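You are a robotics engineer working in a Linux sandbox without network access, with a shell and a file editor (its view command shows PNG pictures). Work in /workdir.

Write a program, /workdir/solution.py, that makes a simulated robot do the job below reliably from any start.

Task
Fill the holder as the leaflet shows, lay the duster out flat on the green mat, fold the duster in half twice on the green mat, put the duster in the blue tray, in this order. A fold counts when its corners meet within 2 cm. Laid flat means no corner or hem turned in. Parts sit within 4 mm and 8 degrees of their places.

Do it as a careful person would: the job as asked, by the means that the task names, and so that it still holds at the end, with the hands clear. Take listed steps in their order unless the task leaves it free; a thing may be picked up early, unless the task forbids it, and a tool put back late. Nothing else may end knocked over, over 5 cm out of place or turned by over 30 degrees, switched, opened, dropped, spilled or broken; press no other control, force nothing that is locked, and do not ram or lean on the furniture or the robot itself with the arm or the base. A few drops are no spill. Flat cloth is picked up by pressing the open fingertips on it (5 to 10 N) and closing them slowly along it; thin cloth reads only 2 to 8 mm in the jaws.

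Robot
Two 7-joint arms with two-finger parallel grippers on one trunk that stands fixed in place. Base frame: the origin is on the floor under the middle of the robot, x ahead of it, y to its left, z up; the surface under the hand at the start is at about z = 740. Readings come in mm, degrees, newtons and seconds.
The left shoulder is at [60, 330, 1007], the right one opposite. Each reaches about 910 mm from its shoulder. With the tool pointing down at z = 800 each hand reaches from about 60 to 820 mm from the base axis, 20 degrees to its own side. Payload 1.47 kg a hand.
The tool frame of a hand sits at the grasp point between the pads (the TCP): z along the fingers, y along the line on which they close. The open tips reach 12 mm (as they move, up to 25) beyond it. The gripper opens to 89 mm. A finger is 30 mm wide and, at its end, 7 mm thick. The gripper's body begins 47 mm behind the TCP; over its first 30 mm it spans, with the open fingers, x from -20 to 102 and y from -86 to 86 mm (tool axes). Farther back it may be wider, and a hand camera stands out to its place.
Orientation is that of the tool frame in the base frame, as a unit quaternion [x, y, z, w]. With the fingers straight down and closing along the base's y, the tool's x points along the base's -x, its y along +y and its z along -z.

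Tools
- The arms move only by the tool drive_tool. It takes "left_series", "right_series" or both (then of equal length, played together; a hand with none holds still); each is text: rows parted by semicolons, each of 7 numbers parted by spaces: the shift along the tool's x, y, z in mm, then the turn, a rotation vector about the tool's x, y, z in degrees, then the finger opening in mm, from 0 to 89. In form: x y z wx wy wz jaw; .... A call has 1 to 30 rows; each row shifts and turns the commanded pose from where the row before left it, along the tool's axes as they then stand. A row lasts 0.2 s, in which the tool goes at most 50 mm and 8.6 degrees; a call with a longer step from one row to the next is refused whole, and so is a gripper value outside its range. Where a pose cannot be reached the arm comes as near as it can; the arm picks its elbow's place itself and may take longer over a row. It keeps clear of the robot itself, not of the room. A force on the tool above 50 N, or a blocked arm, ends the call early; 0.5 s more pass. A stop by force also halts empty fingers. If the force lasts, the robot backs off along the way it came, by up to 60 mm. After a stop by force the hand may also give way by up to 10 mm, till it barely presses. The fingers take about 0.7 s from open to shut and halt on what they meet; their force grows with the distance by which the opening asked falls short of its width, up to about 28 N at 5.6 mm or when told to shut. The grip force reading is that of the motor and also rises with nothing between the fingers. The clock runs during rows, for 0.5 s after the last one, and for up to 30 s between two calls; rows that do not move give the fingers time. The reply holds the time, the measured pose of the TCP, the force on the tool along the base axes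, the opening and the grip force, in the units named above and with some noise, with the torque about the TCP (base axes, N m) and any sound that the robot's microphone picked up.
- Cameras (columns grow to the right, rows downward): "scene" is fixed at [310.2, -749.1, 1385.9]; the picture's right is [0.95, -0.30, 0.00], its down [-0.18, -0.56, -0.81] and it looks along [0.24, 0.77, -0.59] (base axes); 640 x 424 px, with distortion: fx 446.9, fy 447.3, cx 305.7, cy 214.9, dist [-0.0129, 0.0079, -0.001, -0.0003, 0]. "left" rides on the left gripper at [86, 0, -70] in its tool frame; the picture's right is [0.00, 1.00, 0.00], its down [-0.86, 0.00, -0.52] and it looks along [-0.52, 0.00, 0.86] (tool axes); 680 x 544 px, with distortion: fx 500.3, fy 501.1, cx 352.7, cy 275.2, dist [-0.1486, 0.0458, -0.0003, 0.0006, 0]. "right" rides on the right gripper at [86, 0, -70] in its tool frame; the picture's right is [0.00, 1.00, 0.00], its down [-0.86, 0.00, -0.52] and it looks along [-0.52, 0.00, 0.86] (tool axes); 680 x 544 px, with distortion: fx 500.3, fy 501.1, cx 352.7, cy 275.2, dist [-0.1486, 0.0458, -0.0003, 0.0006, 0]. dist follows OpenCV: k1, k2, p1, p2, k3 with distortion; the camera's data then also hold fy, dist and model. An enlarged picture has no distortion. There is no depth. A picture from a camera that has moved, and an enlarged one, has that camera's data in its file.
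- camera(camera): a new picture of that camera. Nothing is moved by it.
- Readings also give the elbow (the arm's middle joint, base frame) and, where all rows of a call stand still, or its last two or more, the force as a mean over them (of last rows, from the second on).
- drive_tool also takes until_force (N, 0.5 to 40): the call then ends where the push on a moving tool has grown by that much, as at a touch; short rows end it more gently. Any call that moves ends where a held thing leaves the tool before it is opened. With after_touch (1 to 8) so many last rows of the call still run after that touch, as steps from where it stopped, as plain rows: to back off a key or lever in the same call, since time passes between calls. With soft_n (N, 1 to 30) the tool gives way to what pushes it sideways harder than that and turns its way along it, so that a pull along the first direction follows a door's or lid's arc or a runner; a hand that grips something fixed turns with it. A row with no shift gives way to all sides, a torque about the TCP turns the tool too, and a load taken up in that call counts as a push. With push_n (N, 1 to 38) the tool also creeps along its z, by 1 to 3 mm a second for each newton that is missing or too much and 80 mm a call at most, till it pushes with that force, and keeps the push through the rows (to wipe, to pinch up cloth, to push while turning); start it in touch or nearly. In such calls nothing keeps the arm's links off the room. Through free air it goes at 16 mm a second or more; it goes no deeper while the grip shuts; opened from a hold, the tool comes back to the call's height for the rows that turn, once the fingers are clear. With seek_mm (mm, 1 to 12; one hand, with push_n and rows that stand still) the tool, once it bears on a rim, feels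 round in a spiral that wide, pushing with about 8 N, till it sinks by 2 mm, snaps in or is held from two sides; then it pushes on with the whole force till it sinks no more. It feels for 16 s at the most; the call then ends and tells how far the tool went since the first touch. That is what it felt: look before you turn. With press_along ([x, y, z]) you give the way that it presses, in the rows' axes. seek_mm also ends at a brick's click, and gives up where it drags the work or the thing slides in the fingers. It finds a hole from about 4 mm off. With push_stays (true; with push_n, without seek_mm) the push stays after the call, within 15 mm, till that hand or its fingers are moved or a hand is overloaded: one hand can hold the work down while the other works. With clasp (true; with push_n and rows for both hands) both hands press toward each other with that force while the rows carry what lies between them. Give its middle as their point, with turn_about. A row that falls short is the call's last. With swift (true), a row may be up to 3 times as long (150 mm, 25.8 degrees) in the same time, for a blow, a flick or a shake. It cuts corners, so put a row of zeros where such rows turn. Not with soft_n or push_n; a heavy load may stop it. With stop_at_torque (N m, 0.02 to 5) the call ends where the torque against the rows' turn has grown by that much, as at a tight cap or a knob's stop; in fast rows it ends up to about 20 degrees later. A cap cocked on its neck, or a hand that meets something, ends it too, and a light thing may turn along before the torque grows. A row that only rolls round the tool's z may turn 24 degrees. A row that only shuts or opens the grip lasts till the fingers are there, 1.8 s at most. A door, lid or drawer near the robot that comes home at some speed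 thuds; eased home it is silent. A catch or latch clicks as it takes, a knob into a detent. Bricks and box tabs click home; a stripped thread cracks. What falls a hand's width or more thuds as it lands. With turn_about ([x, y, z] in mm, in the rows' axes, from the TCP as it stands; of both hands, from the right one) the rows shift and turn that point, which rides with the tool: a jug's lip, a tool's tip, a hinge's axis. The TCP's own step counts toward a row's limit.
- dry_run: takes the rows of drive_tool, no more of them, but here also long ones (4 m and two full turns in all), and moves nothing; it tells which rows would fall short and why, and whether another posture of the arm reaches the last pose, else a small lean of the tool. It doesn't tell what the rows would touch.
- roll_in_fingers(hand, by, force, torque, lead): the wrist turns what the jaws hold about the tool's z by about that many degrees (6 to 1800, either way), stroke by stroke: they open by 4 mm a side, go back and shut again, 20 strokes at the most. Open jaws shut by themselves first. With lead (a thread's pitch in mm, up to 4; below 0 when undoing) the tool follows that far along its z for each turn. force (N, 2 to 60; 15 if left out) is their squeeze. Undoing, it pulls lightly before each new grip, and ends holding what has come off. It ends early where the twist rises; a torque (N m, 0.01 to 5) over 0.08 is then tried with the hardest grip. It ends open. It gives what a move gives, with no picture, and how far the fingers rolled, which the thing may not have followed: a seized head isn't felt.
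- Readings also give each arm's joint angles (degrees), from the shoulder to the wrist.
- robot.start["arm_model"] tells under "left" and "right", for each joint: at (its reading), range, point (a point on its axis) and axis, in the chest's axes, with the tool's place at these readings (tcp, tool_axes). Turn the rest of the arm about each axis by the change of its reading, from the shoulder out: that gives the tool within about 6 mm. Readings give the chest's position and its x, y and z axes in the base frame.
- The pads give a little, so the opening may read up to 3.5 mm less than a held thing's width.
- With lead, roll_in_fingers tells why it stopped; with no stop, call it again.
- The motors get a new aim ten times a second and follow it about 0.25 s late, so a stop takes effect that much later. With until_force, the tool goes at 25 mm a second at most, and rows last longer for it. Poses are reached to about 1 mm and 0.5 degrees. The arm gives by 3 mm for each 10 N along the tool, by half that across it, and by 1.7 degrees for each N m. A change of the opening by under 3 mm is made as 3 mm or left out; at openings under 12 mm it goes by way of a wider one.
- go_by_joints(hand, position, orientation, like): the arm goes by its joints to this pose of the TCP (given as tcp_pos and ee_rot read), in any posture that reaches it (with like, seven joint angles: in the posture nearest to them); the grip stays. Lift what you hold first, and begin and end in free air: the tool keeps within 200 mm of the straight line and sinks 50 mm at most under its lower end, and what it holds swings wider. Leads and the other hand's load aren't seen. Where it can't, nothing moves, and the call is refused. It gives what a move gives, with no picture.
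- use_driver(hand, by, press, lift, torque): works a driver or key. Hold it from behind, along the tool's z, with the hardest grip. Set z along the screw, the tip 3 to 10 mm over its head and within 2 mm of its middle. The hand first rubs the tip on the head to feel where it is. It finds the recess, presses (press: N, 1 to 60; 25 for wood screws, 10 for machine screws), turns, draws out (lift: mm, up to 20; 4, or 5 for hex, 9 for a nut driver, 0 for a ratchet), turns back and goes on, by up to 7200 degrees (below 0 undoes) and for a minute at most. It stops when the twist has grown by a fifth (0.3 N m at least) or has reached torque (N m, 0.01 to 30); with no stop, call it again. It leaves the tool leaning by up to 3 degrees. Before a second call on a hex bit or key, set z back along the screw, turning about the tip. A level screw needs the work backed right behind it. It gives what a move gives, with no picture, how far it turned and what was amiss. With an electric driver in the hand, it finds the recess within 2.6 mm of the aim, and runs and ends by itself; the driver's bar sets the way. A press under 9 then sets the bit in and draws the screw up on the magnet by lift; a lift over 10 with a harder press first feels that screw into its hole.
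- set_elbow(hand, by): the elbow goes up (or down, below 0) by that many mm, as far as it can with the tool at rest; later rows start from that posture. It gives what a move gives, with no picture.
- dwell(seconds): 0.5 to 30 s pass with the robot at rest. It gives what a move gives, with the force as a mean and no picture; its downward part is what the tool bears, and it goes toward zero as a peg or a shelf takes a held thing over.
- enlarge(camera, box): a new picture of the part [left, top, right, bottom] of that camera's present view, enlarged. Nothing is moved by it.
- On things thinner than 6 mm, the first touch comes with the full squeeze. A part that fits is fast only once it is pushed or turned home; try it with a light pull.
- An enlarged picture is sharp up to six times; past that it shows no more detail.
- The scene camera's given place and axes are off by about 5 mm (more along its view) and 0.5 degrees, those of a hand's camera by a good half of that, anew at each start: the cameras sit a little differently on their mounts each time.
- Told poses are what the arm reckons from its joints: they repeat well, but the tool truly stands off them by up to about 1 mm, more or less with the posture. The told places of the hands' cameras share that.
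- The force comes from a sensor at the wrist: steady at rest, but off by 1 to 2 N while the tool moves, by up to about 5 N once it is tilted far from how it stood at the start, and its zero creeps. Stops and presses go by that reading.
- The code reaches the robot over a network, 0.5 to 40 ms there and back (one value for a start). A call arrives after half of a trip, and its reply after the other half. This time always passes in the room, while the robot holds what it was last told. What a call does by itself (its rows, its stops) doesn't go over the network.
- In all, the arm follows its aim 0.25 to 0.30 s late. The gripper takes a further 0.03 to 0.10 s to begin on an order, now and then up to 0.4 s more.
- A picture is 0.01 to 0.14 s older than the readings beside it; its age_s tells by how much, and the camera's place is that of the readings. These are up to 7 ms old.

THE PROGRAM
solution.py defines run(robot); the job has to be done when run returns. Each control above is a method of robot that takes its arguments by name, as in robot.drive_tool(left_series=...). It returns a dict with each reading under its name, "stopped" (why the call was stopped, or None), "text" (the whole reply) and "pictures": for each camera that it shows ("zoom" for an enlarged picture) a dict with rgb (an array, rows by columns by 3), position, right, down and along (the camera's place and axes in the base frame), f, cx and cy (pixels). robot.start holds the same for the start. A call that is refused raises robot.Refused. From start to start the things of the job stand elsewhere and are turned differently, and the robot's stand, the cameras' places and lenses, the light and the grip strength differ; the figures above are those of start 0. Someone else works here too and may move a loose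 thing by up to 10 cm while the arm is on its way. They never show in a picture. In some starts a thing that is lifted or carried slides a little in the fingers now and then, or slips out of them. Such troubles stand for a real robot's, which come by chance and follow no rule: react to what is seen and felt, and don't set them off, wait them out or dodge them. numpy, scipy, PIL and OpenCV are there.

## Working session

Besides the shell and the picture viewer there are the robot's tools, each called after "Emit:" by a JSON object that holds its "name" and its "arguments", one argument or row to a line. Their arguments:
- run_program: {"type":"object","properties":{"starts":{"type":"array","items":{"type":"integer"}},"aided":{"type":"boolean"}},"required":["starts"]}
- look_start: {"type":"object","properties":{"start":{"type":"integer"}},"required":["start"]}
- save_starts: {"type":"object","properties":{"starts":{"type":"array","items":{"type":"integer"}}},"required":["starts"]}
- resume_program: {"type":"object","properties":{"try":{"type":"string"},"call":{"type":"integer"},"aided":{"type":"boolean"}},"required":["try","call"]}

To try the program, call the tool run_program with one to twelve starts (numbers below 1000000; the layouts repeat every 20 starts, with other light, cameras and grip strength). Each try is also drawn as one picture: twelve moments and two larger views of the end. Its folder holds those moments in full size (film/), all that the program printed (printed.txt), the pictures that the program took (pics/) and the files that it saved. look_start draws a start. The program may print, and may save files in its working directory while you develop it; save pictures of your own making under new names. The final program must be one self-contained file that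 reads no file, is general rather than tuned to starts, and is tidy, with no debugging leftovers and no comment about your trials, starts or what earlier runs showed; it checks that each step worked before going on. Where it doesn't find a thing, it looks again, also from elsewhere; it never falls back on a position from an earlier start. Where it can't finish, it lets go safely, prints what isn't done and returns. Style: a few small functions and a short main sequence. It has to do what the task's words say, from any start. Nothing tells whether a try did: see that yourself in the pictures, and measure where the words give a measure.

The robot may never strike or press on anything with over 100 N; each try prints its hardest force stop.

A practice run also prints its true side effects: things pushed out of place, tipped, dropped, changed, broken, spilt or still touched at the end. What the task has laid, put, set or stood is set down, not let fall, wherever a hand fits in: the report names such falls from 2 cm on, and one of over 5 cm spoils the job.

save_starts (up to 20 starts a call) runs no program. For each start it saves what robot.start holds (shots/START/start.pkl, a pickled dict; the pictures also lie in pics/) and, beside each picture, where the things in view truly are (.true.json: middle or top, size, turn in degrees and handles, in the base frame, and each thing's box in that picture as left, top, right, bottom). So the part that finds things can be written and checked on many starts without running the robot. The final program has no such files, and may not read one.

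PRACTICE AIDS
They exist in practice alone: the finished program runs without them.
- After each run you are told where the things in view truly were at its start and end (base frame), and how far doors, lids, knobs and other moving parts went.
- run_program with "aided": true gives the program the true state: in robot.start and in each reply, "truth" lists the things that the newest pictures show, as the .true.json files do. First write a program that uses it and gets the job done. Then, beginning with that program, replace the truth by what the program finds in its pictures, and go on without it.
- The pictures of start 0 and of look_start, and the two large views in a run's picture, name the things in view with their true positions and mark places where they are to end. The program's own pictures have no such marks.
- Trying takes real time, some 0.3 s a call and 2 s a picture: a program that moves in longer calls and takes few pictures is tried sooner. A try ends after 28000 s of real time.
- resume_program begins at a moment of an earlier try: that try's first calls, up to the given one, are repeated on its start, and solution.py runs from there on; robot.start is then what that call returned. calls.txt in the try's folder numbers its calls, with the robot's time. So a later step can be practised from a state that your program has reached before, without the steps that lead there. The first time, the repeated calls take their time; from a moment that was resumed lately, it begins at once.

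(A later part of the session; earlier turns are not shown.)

View /workdir/v/a.jpg

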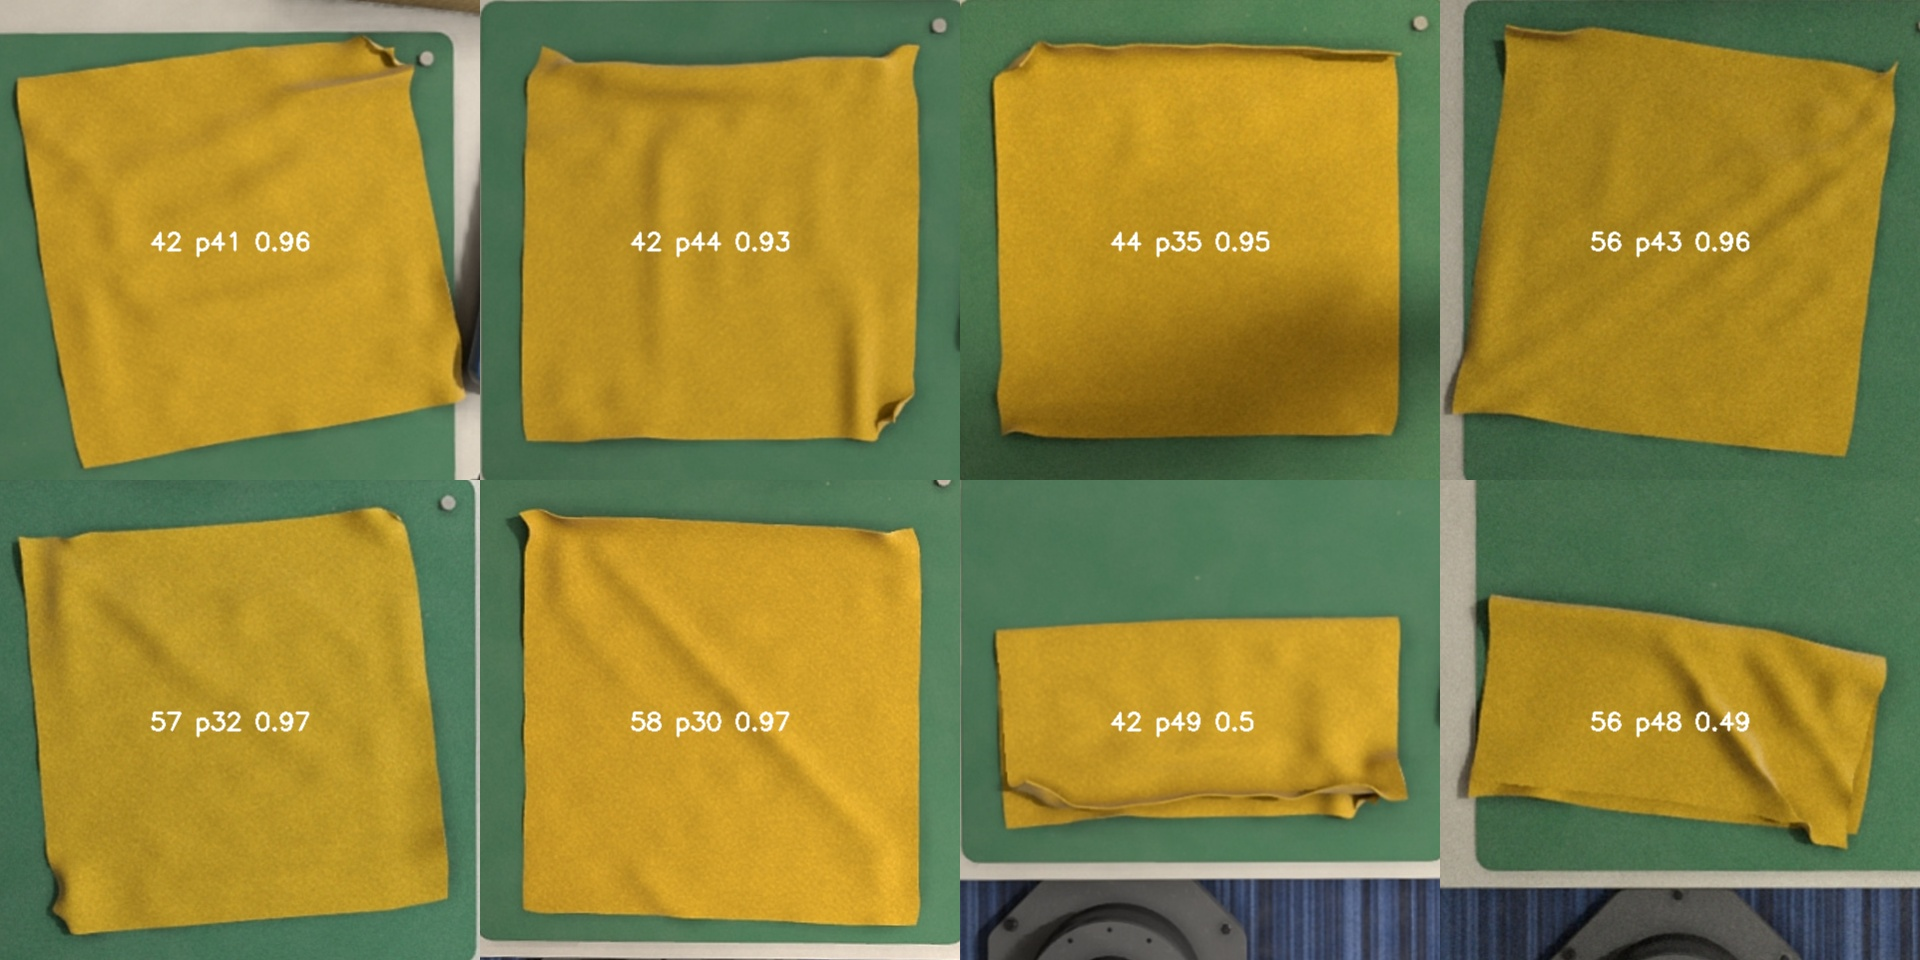

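```bash
cd /workdir && ls && wc -l src/* && cat src/1_head.py src/2_vision.py
```

```text
base.py
build.sh
last.sh
log.txt
mont.py
ov.py
pics
pk.py
runs
shots
sm.sh
solution.py
src
start0
sub.py
t1.py
t2.py
t3.py
t4.py
t5.py
t6.py
t7.py
t8.py
util.py
v
  135 src/1_head.py
  277 src/2_vision.py
  156 src/3_arms.py
  347 src/4_holder.py
  263 src/5_cloth.py
   67 src/dev.py
   40 src/x.py
 1285 total
"""Fill the wooden holder, then lay the duster flat, fold it twice and put it in the tray.

Lengths are in mm and angles in degrees, in the robot's base frame. A hand's pose is
(x, y, z, yaw, lean, roll), with the fingers straight down where lean and roll are 0.
"""
from collections import namedtuple
from itertools import combinations, permutations, product

import cv2
import numpy as np
from scipy import ndimage
from scipy.optimize import least_squares
from scipy.spatial import cKDTree
from scipy.spatial.transform import Rotation

UP = np.array([0.0, 0.0, 1.0])
SIDE = {"left": 1, "right": -1}
OPEN = 89
CAMERA = np.array([86.0, 0.0, -70.0])
PLUMB_LEAN = -31
TABLE_Z, MAT_Z, HOLDER_Z = 740.0, 742.0, 768.0
MAT_SIZE, TRAY_SIZE, HOLDER_SIZE = (340, 340), (190, 190), (232, 58)
HOLE_DEPTH, HOLE_PLAY = 19, 0.8

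# A part is a stack of bands: (bottom, top, bottom radius, top radius, colour).
Part = namedtuple("Part", "name hole radius height grip_height key bands")
PARTS = (
    Part("spray bottle", -92, 17, 114, 67, 1,
         ((0, 20, 17, 17, "white"), (20, 68, 17, 17, "blue"), (68, 78, 17, 17, "white"),
          (78, 90, 17, 9, "white"), (90, 102, 9, 9, "black"), (102, 114, 6.5, 6.5, "white"))),
    Part("glue stick", -47, 11, 88, 74, 2,
         ((0, 12, 10.5, 10.5, "purple"), (12, 64, 11, 11, "white"), (64, 88, 10.7, 10.7, "purple"))),
    Part("grease pot", 3, 22, 48, 42, 1, ((0, 36, 22, 22, "cream"), (36, 48, 22.3, 22.3, "red"))),
    Part("oil bottle", 56, 14, 98, 48, 3,
         ((0, 23, 14, 14, "yellow"), (23, 54, 14, 14, "green"), (54, 58, 14, 14, "yellow"),
          (58, 68, 14, 7, "yellow"), (68, 76, 7.3, 7.3, "green"), (76, 98, 7.3, 2, "green"))),
    Part("nozzle tube", 97, 8, 64, 52, 0, ((0, 51, 8, 8, "yellow"), (51, 64, 8, 8, "black"))),
)

Flat = namedtuple("Flat", "centre yaw size")
Stance = namedtuple("Stance", "foot axis")


class Unfinished(Exception):
    """A step could not be done."""


# ---------------------------------------------------------------- geometry

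def unit(v):
    return v / np.maximum(np.linalg.norm(v, axis=-1, keepdims=True), 1e-9)


def length(v):
    return np.linalg.norm(v, axis=-1)


def wrap(angle):
    return (angle + 180) % 360 - 180


def heading(angle):
    angle = np.radians(angle)
    return np.stack([np.cos(angle), np.sin(angle), np.zeros_like(angle)], axis=-1)


def bearing(v):
    return np.degrees(np.arctan2(v[..., 1], v[..., 0]))


def at_height(point, z):
    return np.array([point[0], point[1], z], float)


def ramp(value, zero, one):
    return np.clip((value - zero) / (one - zero), 0, 1)


def grid(centre, half, step):
    """Level square grid of points, indexed [x, y]."""
    ticks = np.arange(-half, half + step / 2, step)
    x, y = np.meshgrid(ticks, ticks, indexing="ij")
    return centre + np.stack([x, y, np.zeros_like(x)], axis=-1)


def corners_of(flat):
    signs = np.array([[1, 1], [-1, 1], [-1, -1], [1, -1]])
    return flat.centre + (signs * flat.size / 2) @ heading([flat.yaw, flat.yaw + 90])


def outside(flat, points):
    """Level distance of points from a rectangle, below 0 inside it."""
    over = np.abs((points - flat.centre) @ heading([flat.yaw, flat.yaw + 90]).T) - np.divide(flat.size, 2)
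    return length(np.maximum(over, 0)) + np.minimum(over.max(axis=-1), 0)


def ring(axis, count):
    """Unit vectors all round an axis."""
    u = unit(np.cross(axis, UP if abs(axis[2]) < 0.7 else [1.0, 0, 0]))
    return heading(np.arange(count) * 360 / count)[:, :2] @ [u, np.cross(axis, u)]


def tool_axes(pose):
    """Rotation matrix whose columns are the tool's axes."""
    yaw, lean, roll = pose[-3:]
    return Rotation.from_euler("ZYX", [yaw, -lean, roll], degrees=True).as_matrix() * [-1, 1, -1]


def pose_with(tool_point, place, yaw, lean=0, roll=0):
    """The pose that brings a point given in the tool frame to a place."""
    return np.array([*(place - tool_axes((yaw, lean, roll)) @ tool_point), yaw, lean, roll])


def shifted(pose, shift):
    return np.array([*(pose[:3] + shift), *pose[3:]])


def tip_reach(jaw):
    """How far the fingertips stand beyond the TCP at an opening."""
    return np.sqrt(55 ** 2 - (jaw / 2 - 9) ** 2) - 30


def finger_boxes(jaw):
    """The fingers as boxes (x range, y range, z range) in the tool frame."""
    tip, inner = tip_reach(jaw), jaw / 2
    return [((-wide, wide), (side * inner, side * (inner + thick)), (tip - back, tip - front))
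            for side in (1, -1)
            for wide, thick, front, back in ((15, 7, 0, 20), (15, 13, 20, 42), (13, 22, 42, 54), (13, 34, 54, 72))]


def box_points(box, step):
    ticks = [np.linspace(a, b, int(abs(b - a) / step) + 2) for a, b in box]
    return np.stack(np.meshgrid(*ticks), axis=-1).reshape(-1, 3)


# ---------------------------------------------------------------- pictures

def white_of(rgb):
    """The colour of the white table in a picture that shows much of it."""
    red, green, blue = np.moveaxis(cv2.blur(rgb, (5, 5)).astype(float), -1, 0)
    pale = (green > 100) & (red < 250) & (red > 0.93 * green) & (blue > 0.68 * red) & (blue < 1.04 * red)
    return np.median(rgb[pale], axis=0) if pale.sum() > 500 else np.full(3, 170.0)


def colour_maps(rgb):
    """How well each pixel of a white-balanced picture matches each named colour, from 0 to 1."""
    hue, sat, val = np.moveaxis(cv2.cvtColor(rgb, cv2.COLOR_RGB2HSV), -1, 0)

    def near(middle, spread):
        return ramp(np.abs(wrap(hue - middle)), spread + 10, spread)

    timber = near(42, 10) * ramp(sat, 0.11, 0.17) * ramp(sat, 0.42, 0.32) * val
    brightest = np.maximum(cv2.dilate(timber, np.ones((31, 31))), 0.4)
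    return {
        "white": ramp(sat, 0.32, 0.2) * ramp(val, 0.25, 0.45),
        "black": ramp(sat * val, 0.16, 0.07) * (0.3 * ramp(val, 1.1, 0.8) + 0.7 * ramp(val, 0.6, 0.3)),
        "cream": near(60, 30) * ramp(sat, 0.5, 0.38) * ramp(val, 0.15, 0.3),
        "red": near(0, 12) * ramp(sat, 0.15, 0.35),
        "yellow": near(46, 14) * ramp(sat, 0.33, 0.5),
        "green": near(135, 12) * ramp(sat, 0.38, 0.54),
        "mat": near(147, 18) * ramp(sat, 0.1, 0.22),
        "blue": near(216, 12) * ramp(sat, 0.1, 0.28) * ramp(val, 0.2, 0.45),
        "purple": near(259, 14) * ramp(sat, 0.2, 0.36),
        "wood": ramp(timber / brightest, 0.6, 0.9),
    }


class Picture:
    """A hand camera's picture with its geometry, its colours and the part not hidden by the fingers."""

    def __init__(self, shot, white, pose, jaw):
        self.eye = np.array(shot["position"])
        self.axes = np.array([shot["right"], shot["down"], shot["along"]])
        self.focal = np.array([shot["f"], shot.get("fy", shot["f"])])
        self.middle = np.array([shot["cx"], shot["cy"]])
        self.dist = np.array(shot.get("dist", np.zeros(5)), float)
        self.rgb = cv2.GaussianBlur((shot["rgb"] / white).astype(np.float32), (0, 0), 0.8)
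        self.colours = colour_maps(self.rgb)
        self.clear = np.ones(self.rgb.shape[:2], np.float32)
        for box in finger_boxes(jaw):
            corners = self.pixels(pose[:3] + box_points(box, 100) @ tool_axes(pose).T)
            hull = cv2.convexHull(corners.astype(np.int32))
            cv2.fillConvexPoly(self.clear, hull, 0)
            cv2.polylines(self.clear, [hull], True, 0, 24)

    def pixels(self, points):
        local = (points - self.eye) @ self.axes.T
        depth = np.maximum(local[..., 2], 1e-3)
        x, y = np.clip(local[..., 0] / depth, -2, 2), np.clip(local[..., 1] / depth, -2, 2)
        k1, k2, p1, p2, k3 = self.dist
        r2 = x * x + y * y
        gain = 1 + r2 * (k1 + r2 * (k2 + r2 * k3))
        bent = [x * gain + 2 * p1 * x * y + p2 * (r2 + 2 * x * x), y * gain + 2 * p2 * x * y + p1 * (r2 + 2 * y * y)]
        return np.stack(bent, axis=-1) * self.focal + self.middle

    def on_level(self, point, z):
        """Where the line of sight through a point meets the height z."""
        return self.eye + (point - self.eye) * (z - self.eye[2]) / (point[2] - self.eye[2])


def sample(image, pixels):
    return ndimage.map_coordinates(image, [pixels[..., 1], pixels[..., 0]], order=1)


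def colour_at(pictures, colour, points):
    """The mean match of a colour at points, and whether any picture shows them."""
    total, count = 0, 0
    for picture in pictures:
        pixels = picture.pixels(points)
        clear = sample(picture.clear, pixels)
        total, count = total + clear * sample(picture.colours[colour], pixels), count + clear
    return total / np.maximum(count, 1e-3), count > 0.5


def find_edges(picture, pixels, normals, colours, reach):
    """Along each outward normal, the offset at which its colour ends, and how clear that edge is."""
    offsets = np.arange(-reach - 3, reach + 3.1, 0.5)
    lines = pixels[:, None] + offsets[:, None] * normals[:, None]
    match = np.zeros(lines.shape[:2])
    for colour in set(colours):
        match[colours == colour] = sample(picture.colours[colour], lines[colours == colour])
    tone = np.sqrt(np.stack([sample(picture.rgb[..., k], lines) for k in range(3)], axis=-1) + 0.02)
    clear = sample(picture.clear, lines)
    ends = np.clip(match[:, :-12] - match[:, 12:], 0, 0.5) * 2 * clear[:, :-12] * clear[:, 12:]
    strength, offsets = ends * length(tone[:, 8:-4] - tone[:, 4:-8]), offsets[6:-6]
    peak = offsets[np.argmax(strength * np.exp(-0.5 * (offsets / reach) ** 2), axis=1)]
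    strength = strength * (np.abs(offsets - peak[:, None]) <= 1.5)
    weight = strength ** 3 + 1e-12
    return weight @ offsets / weight.sum(axis=1), ramp(strength.max(axis=1), 0.015, 0.06)


def fit_edges(pictures, outline, place, slack, reaches):
    """Fit a model's outline to colour edges; give its parameters and the share of edges that agree.

    outline(picture, parameters) gives model points, outward picture normals and inner colours;
    place(parameters, model points) gives base points; slack is each parameter's likely size.
    """
    parameters = np.zeros(len(slack))
    for reach in reaches:
        found = []
        for picture in pictures:
            points, normals, colours = outline(picture, parameters)
            placed = place(parameters, points)
            pixels = picture.pixels(placed)
            span = np.ceil(max(2, reach * picture.focal[0] / length(placed - picture.eye).mean()))
            offsets, weights = find_edges(picture, pixels, normals, colours, span)
            found.append((picture, points, normals, pixels + offsets[:, None] * normals, weights))
        weights = np.concatenate([entry[-1] for entry in found])

        def misses(trial):
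            return np.concatenate([((picture.pixels(place(trial, points)) - edges) * normals).sum(axis=1)
                                   for picture, points, normals, edges, _ in found])

        def residuals(trial):
            tolerance = max(0.7, span / 5)
            miss = misses(trial) / tolerance
            return np.r_[weights * tolerance * np.sign(miss) * np.sqrt(np.log1p(miss ** 2)), trial / slack]

        parameters = least_squares(residuals, parameters, x_scale=slack, max_nfev=15).x
    shown = sum(sample(picture.clear, edges).sum() for picture, _, _, edges, _ in found)
    return parameters, (weights * (np.abs(misses(parameters)) < 1.5)).sum() / max(shown, 40)


# ---------------------------------------------------------------- finding the rigid things

def find_flat(pictures, colour, size, centre, half, yaws, holes=()):
    """The rectangle of a colour and size that fits best round a centre, and its score from 0 to 1."""
    step = 3
    rim = int((np.hypot(*size) / 2 + 30) / step)
    points = grid(centre, half + rim * step, step)
    match, seen = colour_at(pictures, colour, points)
    evidence = ((2 * match - 1) * seen).astype(np.float32)
    patch = grid(np.zeros(3), rim * step, step)
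    best = (None, -1)
    for yaw in yaws:
        gap = outside(Flat(np.zeros(3), yaw, size), patch)
        body, rest = gap < 0, (gap > 6) & (gap < 22)
        for along, radius in holes:
            hole = length(patch - along * heading(yaw)) < radius
            body, rest = body & ~hole, rest | hole
        kernel = (0.6 * body / body.sum() - 0.4 * rest / rest.sum()).astype(np.float32)
        score = cv2.filter2D(evidence, -1, kernel, borderType=cv2.BORDER_CONSTANT)[rim:-rim, rim:-rim]
        index = np.unravel_index(np.argmax(score), score.shape)
        if score[index] > best[1]:
            best = (Flat(points[rim:, rim:][index], yaw, size), score[index])
    return best


def fit_flat(pictures, colour, flat, holes=(), lift=0.2, reaches=(8, 4, 2)):
    """Refine a rectangle on its edges; give it and the share of edges that agree."""
    corners = corners_of(Flat(np.zeros(3), 0, flat.size))
    points, outward = [], []
    for a, b in zip(corners, np.roll(corners, -1, axis=0)):
        points.append(np.linspace(a, b, int(length(b - a) / 3))[1:-1])
        outward.append(np.tile(unit(np.cross(b - a, UP)), (len(points[-1]), 1)))
    for along, radius in holes:
        outward.append(-ring(UP, 48))
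        points.append([along, 0, 0] - radius * outward[-1])
    points, outward = np.vstack(points), np.vstack(outward)

    def place(change, model):
        turn = Rotation.from_euler("z", flat.yaw + change[3], degrees=True)
        return flat.centre + change[:3] + turn.apply(model)

    def outline(picture, change):
        normals = picture.pixels(place(change, points + outward)) - picture.pixels(place(change, points))
        return points, unit(normals), np.full(len(points), colour)

    change, share = fit_edges(pictures, outline, place, np.array([20, 20, lift, 10]), reaches)
    return Flat(flat.centre + change[:3], flat.yaw + change[3], flat.size), share


def holes_of(parts):
    return [(part.hole, part.radius + HOLE_PLAY) for part in parts]


def part_scores(pictures, part, feet, axis):
    """How well the pictures show the part with its foot at each of these places, from 0 to 1."""
    around = ring(axis, 12)
    top = part.bands[-1]
    faces = [band + (False,) for band in part.bands] + [(top[1], top[1], top[3], 0, top[4], False)]
    low, high, _, _, colour = part.bands[part.key]
    faces.append((low, high, part.radius + 6, part.radius + 6, colour, True))
    hits, areas = {}, {}
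    for low, high, wide, narrow, colour, beside in faces:
        points = np.vstack([axis * (low + t * (high - low)) + around * (wide + t * (narrow - wide))
                            for t in (0.3, 0.7)])
        normals = np.tile(around * (high - low) + axis * (wide - narrow), (2, 1)) * (wide + narrow) / 8
        for picture in pictures:
            placed = feet[:, None] + points
            pixels = picture.pixels(placed)
            area = (unit(picture.eye - placed) * normals).sum(axis=-1)
            match = sample(picture.colours[colour], pixels)
            if beside:
                area, match = 30.0 * (np.abs(area) < 0.2 * length(normals)), 1 - match
            area = np.maximum(area, 0) * sample(picture.clear, pixels)
            hits[colour, beside] = hits.get((colour, beside), 0) + (area * match).sum(axis=1)
            areas[colour, beside] = areas.get((colour, beside), 0) + area.sum(axis=1)
    doubt = {key: 0.0 if key == (part.bands[part.key][4], False) else 0.6 for key in hits}
    shares = [(hits[key] + 30 * doubt[key]) / (areas[key] + 30) for key in hits]
    return np.prod(shares, axis=0) ** (1 / len(shares))


def fit_part(pictures, part, stance, lift, tilt, reaches=(4, 2, 1)):
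    """Refine a stance on the outlines of the part's bands; give it and the share that agree."""
    around = ring(stance.axis, 48)
    pivot = stance.axis * part.grip_height

    def turn(change):
        return Rotation.from_rotvec(change[3:] @ around[[0, 12]], degrees=True)

    def place(change, model):
        return stance.foot + pivot + change[:3] + turn(change).apply(model - pivot)

    def outline(picture, change):
        level = (picture.eye - stance.foot) @ stance.axis
        points, normals, colours, nearer = [], [], [], []
        for low, high, wide, narrow, colour in sorted(part.bands, key=lambda band: abs(band[0] + band[1] - 2 * level)):
            rims = np.vstack([stance.axis * low + around * wide, stance.axis * high + around * narrow])
            pixels = picture.pixels(place(change, rims)).astype(np.float32)
            hull = cv2.convexHull(pixels, returnPoints=False).ravel()
            for a, b in zip(hull, np.roll(hull, -1)):
                run = pixels[b] - pixels[a]
                count = 1 + int(length(run) / 6)
                for t in (np.arange(count) + 0.5) / count:
                    if all(cv2.pointPolygonTest(other, tuple(pixels[a] + t * run), True) < -2 for other in nearer):
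                        points.append(rims[a] + t * (rims[b] - rims[a]))
                        normals.append([run[1], -run[0]])
                        colours.append(colour)
            nearer.append(pixels[hull])
        return np.array(points), unit(np.array(normals)), np.array(colours)

    change, share = fit_edges(pictures, outline, place, np.array([20, 20, lift, tilt, tilt]), reaches)
    return Stance(place(change, np.zeros(3)), turn(change).apply(stance.axis)), share


def find_part(pictures, part, spots, axes):
    """The stance that fits best with the part's middle over one of these spots, and its score."""
    low, high, _, _, colour = part.bands[part.key]
    spreads = []
    for picture in pictures:
        match = picture.colours[colour] * picture.clear
        wider = int(3.5 * part.radius * picture.focal[0] / (picture.eye[2] - TABLE_Z - part.height))
        spreads.append(cv2.dilate(cv2.morphologyEx(match, cv2.MORPH_TOPHAT, np.ones((wider, wider))), np.ones((25, 25))))
    leads = []
    for axis in axes:
        feet = spots + UP * rest_height(part, axis) - axis * part.height / 2
        marked = [sample(spread, picture.pixels(feet + axis * (low + high) / 2))
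                  for spread, picture in zip(spreads, pictures)]
        feet = feet[np.max(marked, axis=0) > 0.6]
        scores = part_scores(pictures, part, feet, axis) if len(feet) else np.zeros(1)
        for _ in range(3):
            if scores.max() > 0.35:
                leads.append((scores.max(), Stance(feet[np.argmax(scores)], axis)))
                scores[length(feet - leads[-1][1].foot) < 20] = 0
    best = (None, 0)
    for score, stance in sorted(leads, key=lambda lead: -lead[0])[:5]:
        tilt = 0.3 if abs(stance.axis[2]) > 0.7 else 5
        stances, shares = zip(*(fit_part([picture], part, stance, 0.2, tilt) for picture in pictures))
        weights = np.square(shares) + 1e-6
        score *= np.sqrt(np.average(shares, weights=weights))
        if score > best[1]:
            foot, axis = np.average(stances, axis=0, weights=weights)
            best = (Stance(foot, unit(axis)), score)
    return best


def rest_height(part, axis):
    """How high the middle of a part is over the surface that it rests on."""
    return abs(axis[2]) * part.height / 2 + length(axis[:2]) * part.radius
```

```bash
cd /workdir && cat src/3_arms.py src/4_holder.py
```

```text
# ---------------------------------------------------------------- the arms

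def shoulder(hand):
    return np.array([60.0, 330.0 * SIDE[hand], 1007.0])


def other(hand):
    return "left" if hand == "right" else "right"


def easy_yaw(hand, place):
    """The yaw at which the wrist is in the middle of its range."""
    return bearing(place[:3] - shoulder(hand)) + 180 * SIDE[hand]


def strain(hand, pose):
    """How awkward a pose is for an arm; over 100 it is out of reach."""
    along = tool_axes(pose)[:, 2]
    span = pose[:3] - 247 * along - shoulder(hand)
    stretch = np.hypot(span @ along, length(np.cross(span, along)) - 76)
    twist = abs(wrap(pose[3] - easy_yaw(hand, pose[:3] - 247 * along)))
    return (max(0, stretch - 560) / 5 + 100 * (stretch > 635) + max(0, 240 - stretch) / 3
            + twist / 15 + 10 * max(0, twist - 150))


def gripper_boxes(jaw):
    """The fingers, knuckles, body, camera and plug as boxes in the tool frame."""
    knuckles = 68 + jaw / 5
    return np.array(finger_boxes(jaw) + [
        ((-11, 11), (-knuckles, knuckles), (-80, -38)), ((-24, 24), (-64, 64), (-80, -47)),
        ((-38, 38), (-60, 60), (-250, -80)), ((68, 106), (-22, 22), (-110, -58)), ((-70, 0), (-21, 21), (-150, -88))])


def clearance(pose, jaw, obstacles):
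    """The gap between the gripper and a cloud of points."""
    boxes = gripper_boxes(jaw)
    local = (obstacles[length(obstacles - pose[:3]) < 260] - pose[:3]) @ tool_axes(pose)
    over = np.abs(local[:, None] - boxes.mean(axis=2)) - np.ptp(boxes, axis=2) / 2
    return (length(np.maximum(over, 0)) + np.minimum(over.max(axis=2), 0)).min(initial=100)


def crowding(pose, jaw, obstacles):
    """A cost for coming near things; over 100 the gripper would touch them."""
    gap = clearance(pose, jaw, obstacles)
    return max(0, 20 - gap) + 10 * max(0, 8 - gap)


def view_pose(hand, eye, yaw=180):
    """A pose within reach from which the camera looks down from eye, or from near it at the same spot."""
    back = unit(at_height(shoulder(hand), eye[2]) - eye)
    for retreat in range(0, 400, 20):
        slant = np.degrees(np.arctan2(retreat * back @ heading(yaw), eye[2] - TABLE_Z))
        pose = pose_with(CAMERA, eye + retreat * back, yaw, PLUMB_LEAN - slant)
        if strain(hand, pose) < 100:
            break
    return pose


class Arms:
    """Moves the two hands through poses and takes their pictures."""

    def __init__(self, robot):
        self.robot = robot
        self.state = robot.dwell(seconds=0.5)
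        self.jaws = dict.fromkeys(SIDE, OPEN)
        self.white = {}

    def pose(self, hand):
        place = np.array(self.state[hand + "_tcp_pos"])
        axes = Rotation.from_quat(self.state[hand + "_ee_rot"]).as_matrix()
        yaw, pitch, roll = Rotation.from_matrix(axes * [-1, 1, -1]).as_euler("ZYX", degrees=True)
        about = easy_yaw(hand, place) + SIDE[hand] * self.state[hand + "_joint angles"][6]
        return np.array([*place, about + wrap(yaw - about), -pitch, roll])

    def opening(self, hand):
        return float(np.clip(self.state[hand + "_opening"], 0, OPEN))

    def force(self, hand):
        return np.array(self.state.get(hand + "_mean force", self.state[hand + "_force"]))

    def drive(self, rows, **options):
        """Play rows for one or both hands; tell whether they ran to their end."""
        count = len(next(iter(rows.values())))
        for part in np.array_split(np.arange(count), -(-count // 30)):
            series = {hand + "_series": ";".join(" ".join(f"{value:.3f}" for value in steps[k]) for k in part)
                      for hand, steps in rows.items()}
            self.state = self.robot.drive_tool(**series, **options)
            if self.state["stopped"]:
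                return False
        return True

    def move(self, paths, speed=230, jaw=None, settle=0, **options):
        """Take each hand through its poses, in step with the other; tell whether they got there."""
        routes = {}
        for hand, path in paths.items():
            route = np.vstack([self.pose(hand), path])
            for pose in route[1:]:
                pose[3] = easy_yaw(hand, pose) + wrap(pose[3] - easy_yaw(hand, pose))
            routes[hand] = route
            self.jaws[hand] = self.jaws[hand] if jaw is None else jaw
        legs = np.diff(list(routes.values()), axis=1)
        needed = np.maximum(length(legs[..., :3]) / (0.2 * speed),
                            np.minimum(np.abs(legs[..., 3:]).sum(axis=-1), 1.3 * length(legs[..., 3:])) / 8.4)
        times = np.r_[0, np.cumsum(needed.max(axis=0) + 1e-6)]
        ticks = np.linspace(0, times[-1], int(times[-1]) + 2)
        rows = {}
        for hand, route in routes.items():
            poses = np.stack([np.interp(ticks, times, column) for column in route.T], axis=1)
            poses = np.vstack([poses] + [poses[-1]] * settle)
            rows[hand] = [[*((b[:3] - a[:3]) @ tool_axes(a)),
                           *Rotation.from_matrix(tool_axes(a).T @ tool_axes(b)).as_rotvec(degrees=True),
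                           self.jaws[hand]] for a, b in zip(poses, poses[1:])]
        return self.drive(rows, **options)

    def shift(self, hands, by, **options):
        return self.move({hand: shifted(self.pose(hand), by) for hand in hands}, **options)

    def grip(self, hands, jaw, steps=1, **options):
        rows = {hand: [[0] * 6 + [width] for width in [*np.linspace(self.opening(hand), jaw, steps + 1)[1:], jaw]]
                for hand in hands}
        self.jaws.update(dict.fromkeys(hands, jaw))
        return self.drive(rows, **options)

    def press_down(self, hand, force, rows, **options):
        down = (-UP @ tool_axes(self.pose(hand))).tolist()
        return self.drive({hand: [[0] * 6 + [self.jaws[hand]]] * rows}, push_n=force, press_along=down, **options)

    def travel(self, poses, height=920, **options):
        """Go to poses by a way that stays over a height."""
        paths = {}
        for hand, goal in poses.items():
            ends = [self.pose(hand), goal]
            paths[hand] = [shifted(end, UP * max(0, height - end[2])) for end in ends] + [goal]
        return self.move(paths, **options)

    def travel_alone(self, hand, pose, **options):
        """Go to a pose while the other hand makes room."""
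        return self.travel({hand: pose, other(hand): self.rest_pose(other(hand))}, **options)

    @staticmethod
    def rest_pose(hand):
        return np.array([430, 400 * SIDE[hand], 1060, 180, -15, 0], float)

    def look(self, hand):
        shot = self.robot.camera(camera=hand)["pictures"][hand]
        if hand not in self.white:
            self.white[hand] = white_of(shot["rgb"])
        return Picture(shot, self.white[hand], self.pose(hand), self.opening(hand))

    def look_with_both(self, centre, height, apart=190, yaw=180):
        """Pictures from both hands, side by side over a place."""
        self.travel({hand: view_pose(hand, at_height(centre, TABLE_Z + height) + [0, side * apart, 0], side * yaw)
                     for hand, side in SIDE.items()}, jaw=OPEN, settle=1)
        return [self.look(hand) for hand in SIDE]


# ---------------------------------------------------------------- what is on the table

UPRIGHT = [UP]
FALLEN = [-UP, *heading(np.arange(0, 360, 12))]


class Table:
    """Where the rigid things were last seen."""

    def __init__(self):
        self.mat = self.tray = self.holder = self.duster = None
        self.stances = {}
        self.seated = set()
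        self.heap = np.zeros((0, 3))

    def hole(self, part):
        return self.holder.centre + part.hole * heading(self.holder.yaw)

    def stance(self, part):
        return Stance(self.hole(part) - HOLE_DEPTH * UP, UP) if part in self.seated else self.stances.get(part)

    def spots(self, centre, half):
        """Places on the table round a centre."""
        spots = grid(at_height(centre, MAT_Z), half, 3).reshape(-1, 3)
        return spots[spots[:, 0] > self.mat.centre[0] - MAT_SIZE[0] / 2 - 25]

    def obstacles(self, but=None):
        """A cloud of points on the things that the hands must not touch."""
        clouds = [self.heap]
        for flat, depth in ((self.holder, 24), (self.tray, 16)):
            half = np.divide(flat.size, 2)
            block = box_points(((-half[0], half[0]), (-half[1], half[1]), (-depth, 2)), 8)
            walls = block[(np.abs(block[:, :2]) > half - 1).any(axis=1) | (flat is self.holder)]
            clouds.append(flat.centre + walls @ [heading(flat.yaw), heading(flat.yaw + 90), UP])
        for part in PARTS:
            stance = self.stance(part)
            if stance and part != but:
                clouds += [stance.foot + stance.axis * level + ring(stance.axis, 16) * radius
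                           for low, high, wide, narrow, _ in part.bands
                           for level, radius in np.linspace((low, wide), (high, narrow), int((high - low) / 8) + 2)]
        return np.vstack(clouds)

    def see_holder(self, pictures):
        if self.holder:
            search = (self.holder.centre, 130, self.holder.yaw + np.arange(-60, 61, 4))
        else:
            search = (at_height(self.mat.centre, HOLDER_Z), 390, np.arange(0, 360, 4))
        flat, score = find_flat(pictures, "wood", HOLDER_SIZE, *search, holes_of(PARTS))
        guesses = [flat, self.holder or flat._replace(yaw=flat.yaw + 180)]
        fits = [fit_flat(pictures, "wood", guess, holes_of(set(PARTS) - self.seated)) for guess in guesses]
        flat, share = max(fits, key=lambda fit: fit[1])
        found = share > 0.25 and (score > 0.3 or bool(self.seated))
        self.holder = flat if found else self.holder
        return found

    def see_square(self, pictures, colour, size, z):
        flat, score = find_flat(pictures, colour, size, np.array([720, -100, z]), 510, np.arange(-45, 45, 3))
        return fit_flat(pictures, colour, flat)[0] if score > 0.55 else None

    def see_part(self, pictures, part, spots):
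        stance, score = find_part(pictures, part, spots, UPRIGHT)
        if score < 0.5:
            stance, score = max((stance, score), find_part(pictures, part, spots[::2], FALLEN), key=lambda fit: fit[1])
        self.stances[part] = stance if score > 0.35 else None
        return self.stances[part]

    def see_heap(self, pictures):
        points = grid(at_height(self.mat.centre, MAT_Z + 15), 540, 6)
        match, _ = colour_at(pictures, "yellow", points)
        self.heap = points[ndimage.binary_opening(match > 0.6, iterations=3)] + 15 * UP


def survey(arms, table):
    """Find the mat, the tray, the holder and the loose parts, from as many places as it takes."""
    pictures = []
    if table.mat is None:
        for x in (520, 400, 640):
            pictures += arms.look_with_both(np.array([x, 0, 0]), 550)
            table.mat = table.see_square(pictures, "mat", MAT_SIZE, MAT_Z)
            if table.mat:
                break
        else:
            raise Unfinished("the green mat was not found")
    for ahead, height, apart in ((30, 470, 160), (130, 500, 200), (-40, 500, 260), (60, 550, 330)):
        pictures = pictures[-2:] + arms.look_with_both(table.mat.centre + [ahead, 0, 0], height, apart)
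        table.tray = table.see_square(pictures, "blue", TRAY_SIZE, TABLE_Z + 20) or table.tray
        table.see_heap(pictures)
        missing = [part.name for part in PARTS if part not in table.seated
                   and not table.see_part(pictures, part, table.spots(table.mat.centre, 420))]
        missing += ["holder"] * (not table.see_holder(pictures)) + ["blue tray"] * (not table.tray)
        if not missing:
            return
    raise Unfinished("not found: " + ", ".join(missing))


# ---------------------------------------------------------------- filling the holder

PAD = np.array([0.0, 0.0, 12.0])
POKES = np.array([(0, 0), (1.6, 0), (-1.6, 0), (0, 1.6), (0, -1.6), (3.2, 0), (-3.2, 0)])


def best_pose(hand, place, lean, jaw, obstacles, yaws=range(0, 360, 10)):
    """The cost and the pose of the best way to bring the pads to a place."""
    poses = [pose_with(PAD, place, yaw, lean) for yaw in yaws]
    costs = [max(strain(hand, pose), strain(hand, shifted(pose, 110 * UP))) for pose in poses]
    costs = [cost + (crowding(pose, jaw, obstacles) if cost < 100 else 200) for cost, pose in zip(costs, poses)]
    return min(costs), poses[np.argmin(costs)]


def plan_transfer(table, part, goal):
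    """The cost, hand, opening, grasp pose and end pose of the best way to stand a part at goal."""
    stance, obstacles = table.stance(part), table.obstacles(but=part)
    plans = []
    for hand, lean, spare in product(SIDE, (-20, -30, -8), (22, 10)):
        jaw = 2 * part.radius + spare
        taking, grasp = best_pose(hand, stance.foot + stance.axis * part.grip_height, lean, jaw, obstacles)
        putting, end = best_pose(hand, goal + UP * part.grip_height, lean, 2 * part.radius + 8, obstacles)
        plans.append((taking + putting + abs(lean + 20) - spare / 2, hand, jaw, grasp, end))
    return min(plans, key=lambda plan: plan[0])


def look_at_part(arms, table, part, hand, yaw):
    """Look closely at where a part was last seen; tell whether it is still about there."""
    before = table.stance(part)
    middle = before.foot + before.axis * part.height / 2
    views = [view_pose(hand, at_height(middle, 1040) + aside * heading(yaw), yaw) for aside in (75, -95)]
    for view in sorted(views, key=lambda view: strain(hand, view) > 30):
        arms.travel_alone(hand, view, jaw=OPEN, settle=1)
        after = table.see_part([arms.look(hand)], part, table.spots(middle, 120))
        if after:
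            return length(after.foot - before.foot) < 20 and after.axis @ before.axis > 0.9
    return False


def holds(arms, hand, part):
    return abs(arms.opening(hand) - 2 * part.radius) < 4


def let_go(arms, hand, part):
    arms.grip([hand], 2 * part.radius + 8)
    arms.shift([hand], 70 * UP, speed=120)


def take(arms, hand, part, jaw, grasp, headroom):
    """Close the fingers on a part; tell whether they hold it."""
    arms.travel_alone(hand, shifted(grasp, headroom * UP), jaw=jaw, height=905)
    if arms.move({hand: grasp}, speed=40, until_force=4):
        arms.grip([hand], 2 * part.radius - 8, steps=2)
        if holds(arms, hand, part):
            arms.jaws[hand] = 0
            return True
        arms.grip([hand], jaw)
    arms.shift([hand], 90 * UP, speed=120)
    return False


def see_held(arms, hand, part, held, lift, tilt):
    """The stance in the tool frame of a part held over the mat, fitted from a guess."""
    pose = arms.pose(hand)
    axes = tool_axes(pose)
    guess = Stance(pose[:3] + axes @ held.foot, axes @ held.axis)
    stance, _ = fit_part([arms.look(hand)], part, guess, lift, tilt, (4 + lift, 2.5, 1, 1))
    return Stance((stance.foot - pose[:3]) @ axes, stance.axis @ axes)


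def carrying_height(table, part, start, end):
    """The height at which a part's foot passes over all that is near its way."""
    obstacles = table.obstacles(but=part)
    gaps, _ = cKDTree(np.linspace(start[:2], end[:2], 60)).query(obstacles[:, :2])
    under_part = obstacles[gaps < part.radius + 30, 2].max(initial=MAT_Z)
    under_hand = obstacles[gaps < 130, 2].max(initial=MAT_Z) - part.grip_height
    return max(under_part, under_hand) + 20


def carry(arms, table, hand, part, end, clear):
    """Carry the held part to at least a given height over a pose; tell whether it is still held."""
    height = carrying_height(table, part, arms.pose(hand), end) + part.grip_height + PAD[2]
    over = max(end[2] + clear, carrying_height(table, part, end, end) + part.grip_height + PAD[2])
    arrived = arms.travel({hand: shifted(end, (over - end[2]) * UP)}, height, speed=170, settle=1)
    return arrived and holds(arms, hand, part)


def set_down(arms, table, hand, part, end, held=None):
    """Put the held part on the mat; where its stance in the hand is given, level it first."""
    if carry(arms, table, hand, part, end, 25):
        if held:
            axis = see_held(arms, hand, part, held, 5, 6).axis
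            end = np.array([*end[:4], np.degrees(np.arctan2(-axis[0], -axis[2])), 0])
            arms.move({hand: shifted(end, 25 * UP)}, speed=60)
        arms.move({hand: shifted(end, -12 * UP)}, speed=20, until_force=2.5)
    let_go(arms, hand, part)


def free_spot(table, part):
    """A place on the mat with room round it, which both hands reach."""
    spots = grid(table.mat.centre, 120, 15).reshape(-1, 3)
    room, _ = cKDTree(table.obstacles(but=part)[:, :2]).query(spots[:, :2])
    return at_height(spots[np.argmax(np.minimum(room, 120) - length(spots[:, :2] - [430, 0]) / 8)], MAT_Z)


def turn_up(arms, table, part):
    """Bring a fallen part one step nearer to standing: into free room, or a quarter turn up."""
    stance, obstacles, spot = table.stance(part), table.obstacles(but=part), free_spot(table, part)
    lying = abs(stance.axis[2]) < 0.7
    along = min(part.grip_height, part.height / 2 + 10) if lying else part.height / 2
    place, jaw = stance.foot + stance.axis * along, 2 * part.radius + 20
    yaws = [bearing(stance.axis)] if lying else range(0, 360, 10)
    plans = []
    for hand in SIDE:
        raised = UP * max(0, 22 - part.radius)
        taking, grasp = best_pose(hand, place + raised, -50, jaw, obstacles, yaws)
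        putting, end = best_pose(hand, spot + UP * (along if lying else part.radius), 40, jaw, obstacles)
        plans.append((taking + putting, hand, grasp, end))
        if lying:
            raised = UP * max(0, 16 - part.radius)
            for flip in (0, 180):
                taking, grasp = best_pose(hand, place + raised, 0, jaw, obstacles, [yaws[0] + flip])
                turns = easy_yaw(hand, spot) + flip + np.arange(-50, 51, 10)
                putting, end = best_pose(hand, spot + UP * part.radius + raised, 0, jaw, obstacles, turns)
                plans.append((taking + putting + 70, hand, grasp, end))
    cost, hand, grasp, end = min(plans, key=lambda plan: plan[0])
    if cost > 250:
        raise Unfinished(f"the {part.name} has fallen where it cannot be picked up")
    if look_at_part(arms, table, part, hand, easy_yaw(hand, place)):
        now = table.stance(part)
        grasp = shifted(grasp, at_height(now.foot + now.axis * along - place, 0))
        if take(arms, hand, part, jaw, grasp, 2 * part.radius + 15):
            set_down(arms, table, hand, part, end)


def see_hole(arms, table, hand, part):
    """The middle of the part's hole as the hand's camera shows it from close by, or None."""
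    picture = arms.look(hand)
    holes = holes_of(set(PARTS) - table.seated)
    fits = []
    for along in (0, -9, 9):
        guess = table.holder._replace(centre=table.holder.centre + along * heading(table.holder.yaw))
        flat, share = fit_flat([picture], "wood", guess, holes, 2.0, (6, 3, 1.2, 1.2))
        hole = Flat(flat.centre + part.hole * heading(flat.yaw), 0, (0, 0))
        rim, rim_share = fit_flat([picture], "wood", hole, holes_of([part._replace(hole=0)]), 0.01, (1.2,))
        if share > 0.3 and rim_share > 0.3 and abs(flat.centre[2] - HOLDER_Z) < 10:
            fits.append((share + rim_share, flat, (hole.centre + rim.centre) / 2))
    if not fits:
        return None
    _, flat, hole = max(fits, key=lambda fit: fit[0])
    table.holder = flat._replace(centre=at_height(flat.centre, HOLDER_Z))
    return hole


def insert(arms, hand, part, held, end, hole):
    """Lower the held part into the hole, trying beside the aim if need be; tell whether it went home."""
    rim = pose_with(held.foot, hole, *end[3:])
    sight = hole - rim[:3] - tool_axes(rim) @ CAMERA
    rim = shifted(rim, sight * (HOLDER_Z - hole[2]) / sight[2])
    arms.travel({hand: shifted(rim, 22 * UP)}, arms.pose(hand)[2], speed=100)
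    depth = 0
    for aside in POKES:
        aim = shifted(rim, aside @ heading([end[3], end[3] + 90]))
        if arms.move({hand: shifted(aim, (4 - depth) * UP)}, speed=25, settle=1, until_force=3):
            arms.move({hand: [shifted(aim, (2 - depth) * UP), shifted(aim, -27 * UP)]}, speed=15, until_force=3)
        if rim[2] - arms.pose(hand)[2] < 16:
            arms.press_down(hand, 4, 6)
        depth = rim[2] - arms.pose(hand)[2]
        if 6 < depth < HOLE_DEPTH + 5:
            return holds(arms, hand, part)
        arms.shift([hand], (max(depth, 0) + 9) * UP, speed=50)
        if abs(depth) > 6:
            break
        depth = min(depth, 0)
    return False


def look_at_holder(arms, table, hand):
    """Find the holder anew with one hand, which may be holding a part."""
    pictures = []
    for aside in (0, 90 * SIDE[hand]):
        eye = at_height(table.holder.centre, 1150) + [-50, aside, 0]
        arms.travel({hand: view_pose(hand, eye)}, height=960, speed=170, settle=1)
        pictures.append(arms.look(hand))
        if table.see_holder(pictures):
            return True
    return False


def seat(arms, table, part):
    """One go at standing an upright part in its hole."""
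    cost, hand, jaw, grasp, end = plan_transfer(table, part, table.hole(part) - HOLE_DEPTH * UP)
    direct = cost < 150
    if not direct:
        cost, hand, jaw, grasp, end = plan_transfer(table, part, free_spot(table, part))
    if not look_at_part(arms, table, part, hand, grasp[3]):
        return
    stance = table.stance(part)
    grasp = pose_with(PAD, stance.foot + stance.axis * part.grip_height, *grasp[3:])
    if not take(arms, hand, part, jaw, grasp, part.height - part.grip_height + 22):
        return
    axes = tool_axes(grasp)
    held = Stance((stance.foot - grasp[:3]) @ axes, stance.axis @ axes)
    held = see_held(arms, hand, part, held, 0.2, 1.0)
    for _ in range(2 if direct else 0):
        short = shifted(end, (2 * part.radius + 5) * heading(end[3]))
        if not carry(arms, table, hand, part, short, HOLE_DEPTH + 30):
            break
        hole = see_hole(arms, table, hand, part)
        if hole is not None and insert(arms, hand, part, held, end, hole):
            let_go(arms, hand, part)
            table.seated.add(part)
            return
        if hole is not None or not look_at_holder(arms, table, hand):
            break
        place = table.hole(part) + UP * (part.grip_height - HOLE_DEPTH)
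        cost, end = best_pose(hand, place, grasp[4], 2 * part.radius + 8, table.obstacles(but=part))
        if cost > 150:
            break
    if holds(arms, hand, part):
        place = free_spot(table, part) + UP * part.grip_height
        set_down(arms, table, hand, part, best_pose(hand, place, grasp[4], jaw, table.obstacles(but=part))[1], held)


def check_holder(arms, table):
    """Look at the filled holder, and count a part as loose again if it shows better elsewhere."""
    pictures = arms.look_with_both(table.holder.centre - [110, 0, 0], 420, 140)
    table.see_holder(pictures)
    for part in list(table.seated):
        foot = table.stance(part).foot
        _, home = find_part(pictures, part, grid(foot, 6, 3).reshape(-1, 3), UPRIGHT)
        spots = table.spots(table.mat.centre, 420)
        if home < 0.25 and table.see_part(pictures, part, spots[outside(table.holder, spots) > 5]):
            table.seated.remove(part)


def fill_holder(arms, table):
    """Stand the parts in their holes, in the leaflet's order."""
    survey(arms, table)
    for _ in range(20):
        part = next(part for part in PARTS if part not in table.seated)
        (seat if table.stance(part).axis[2] > 0.9 else turn_up)(arms, table, part)
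        if len(table.seated) == len(PARTS):
            check_holder(arms, table)
            if len(table.seated) == len(PARTS):
                return
            survey(arms, table)
        elif part not in table.seated:
            survey(arms, table)
    raise Unfinished("a part would not go into its hole")
```

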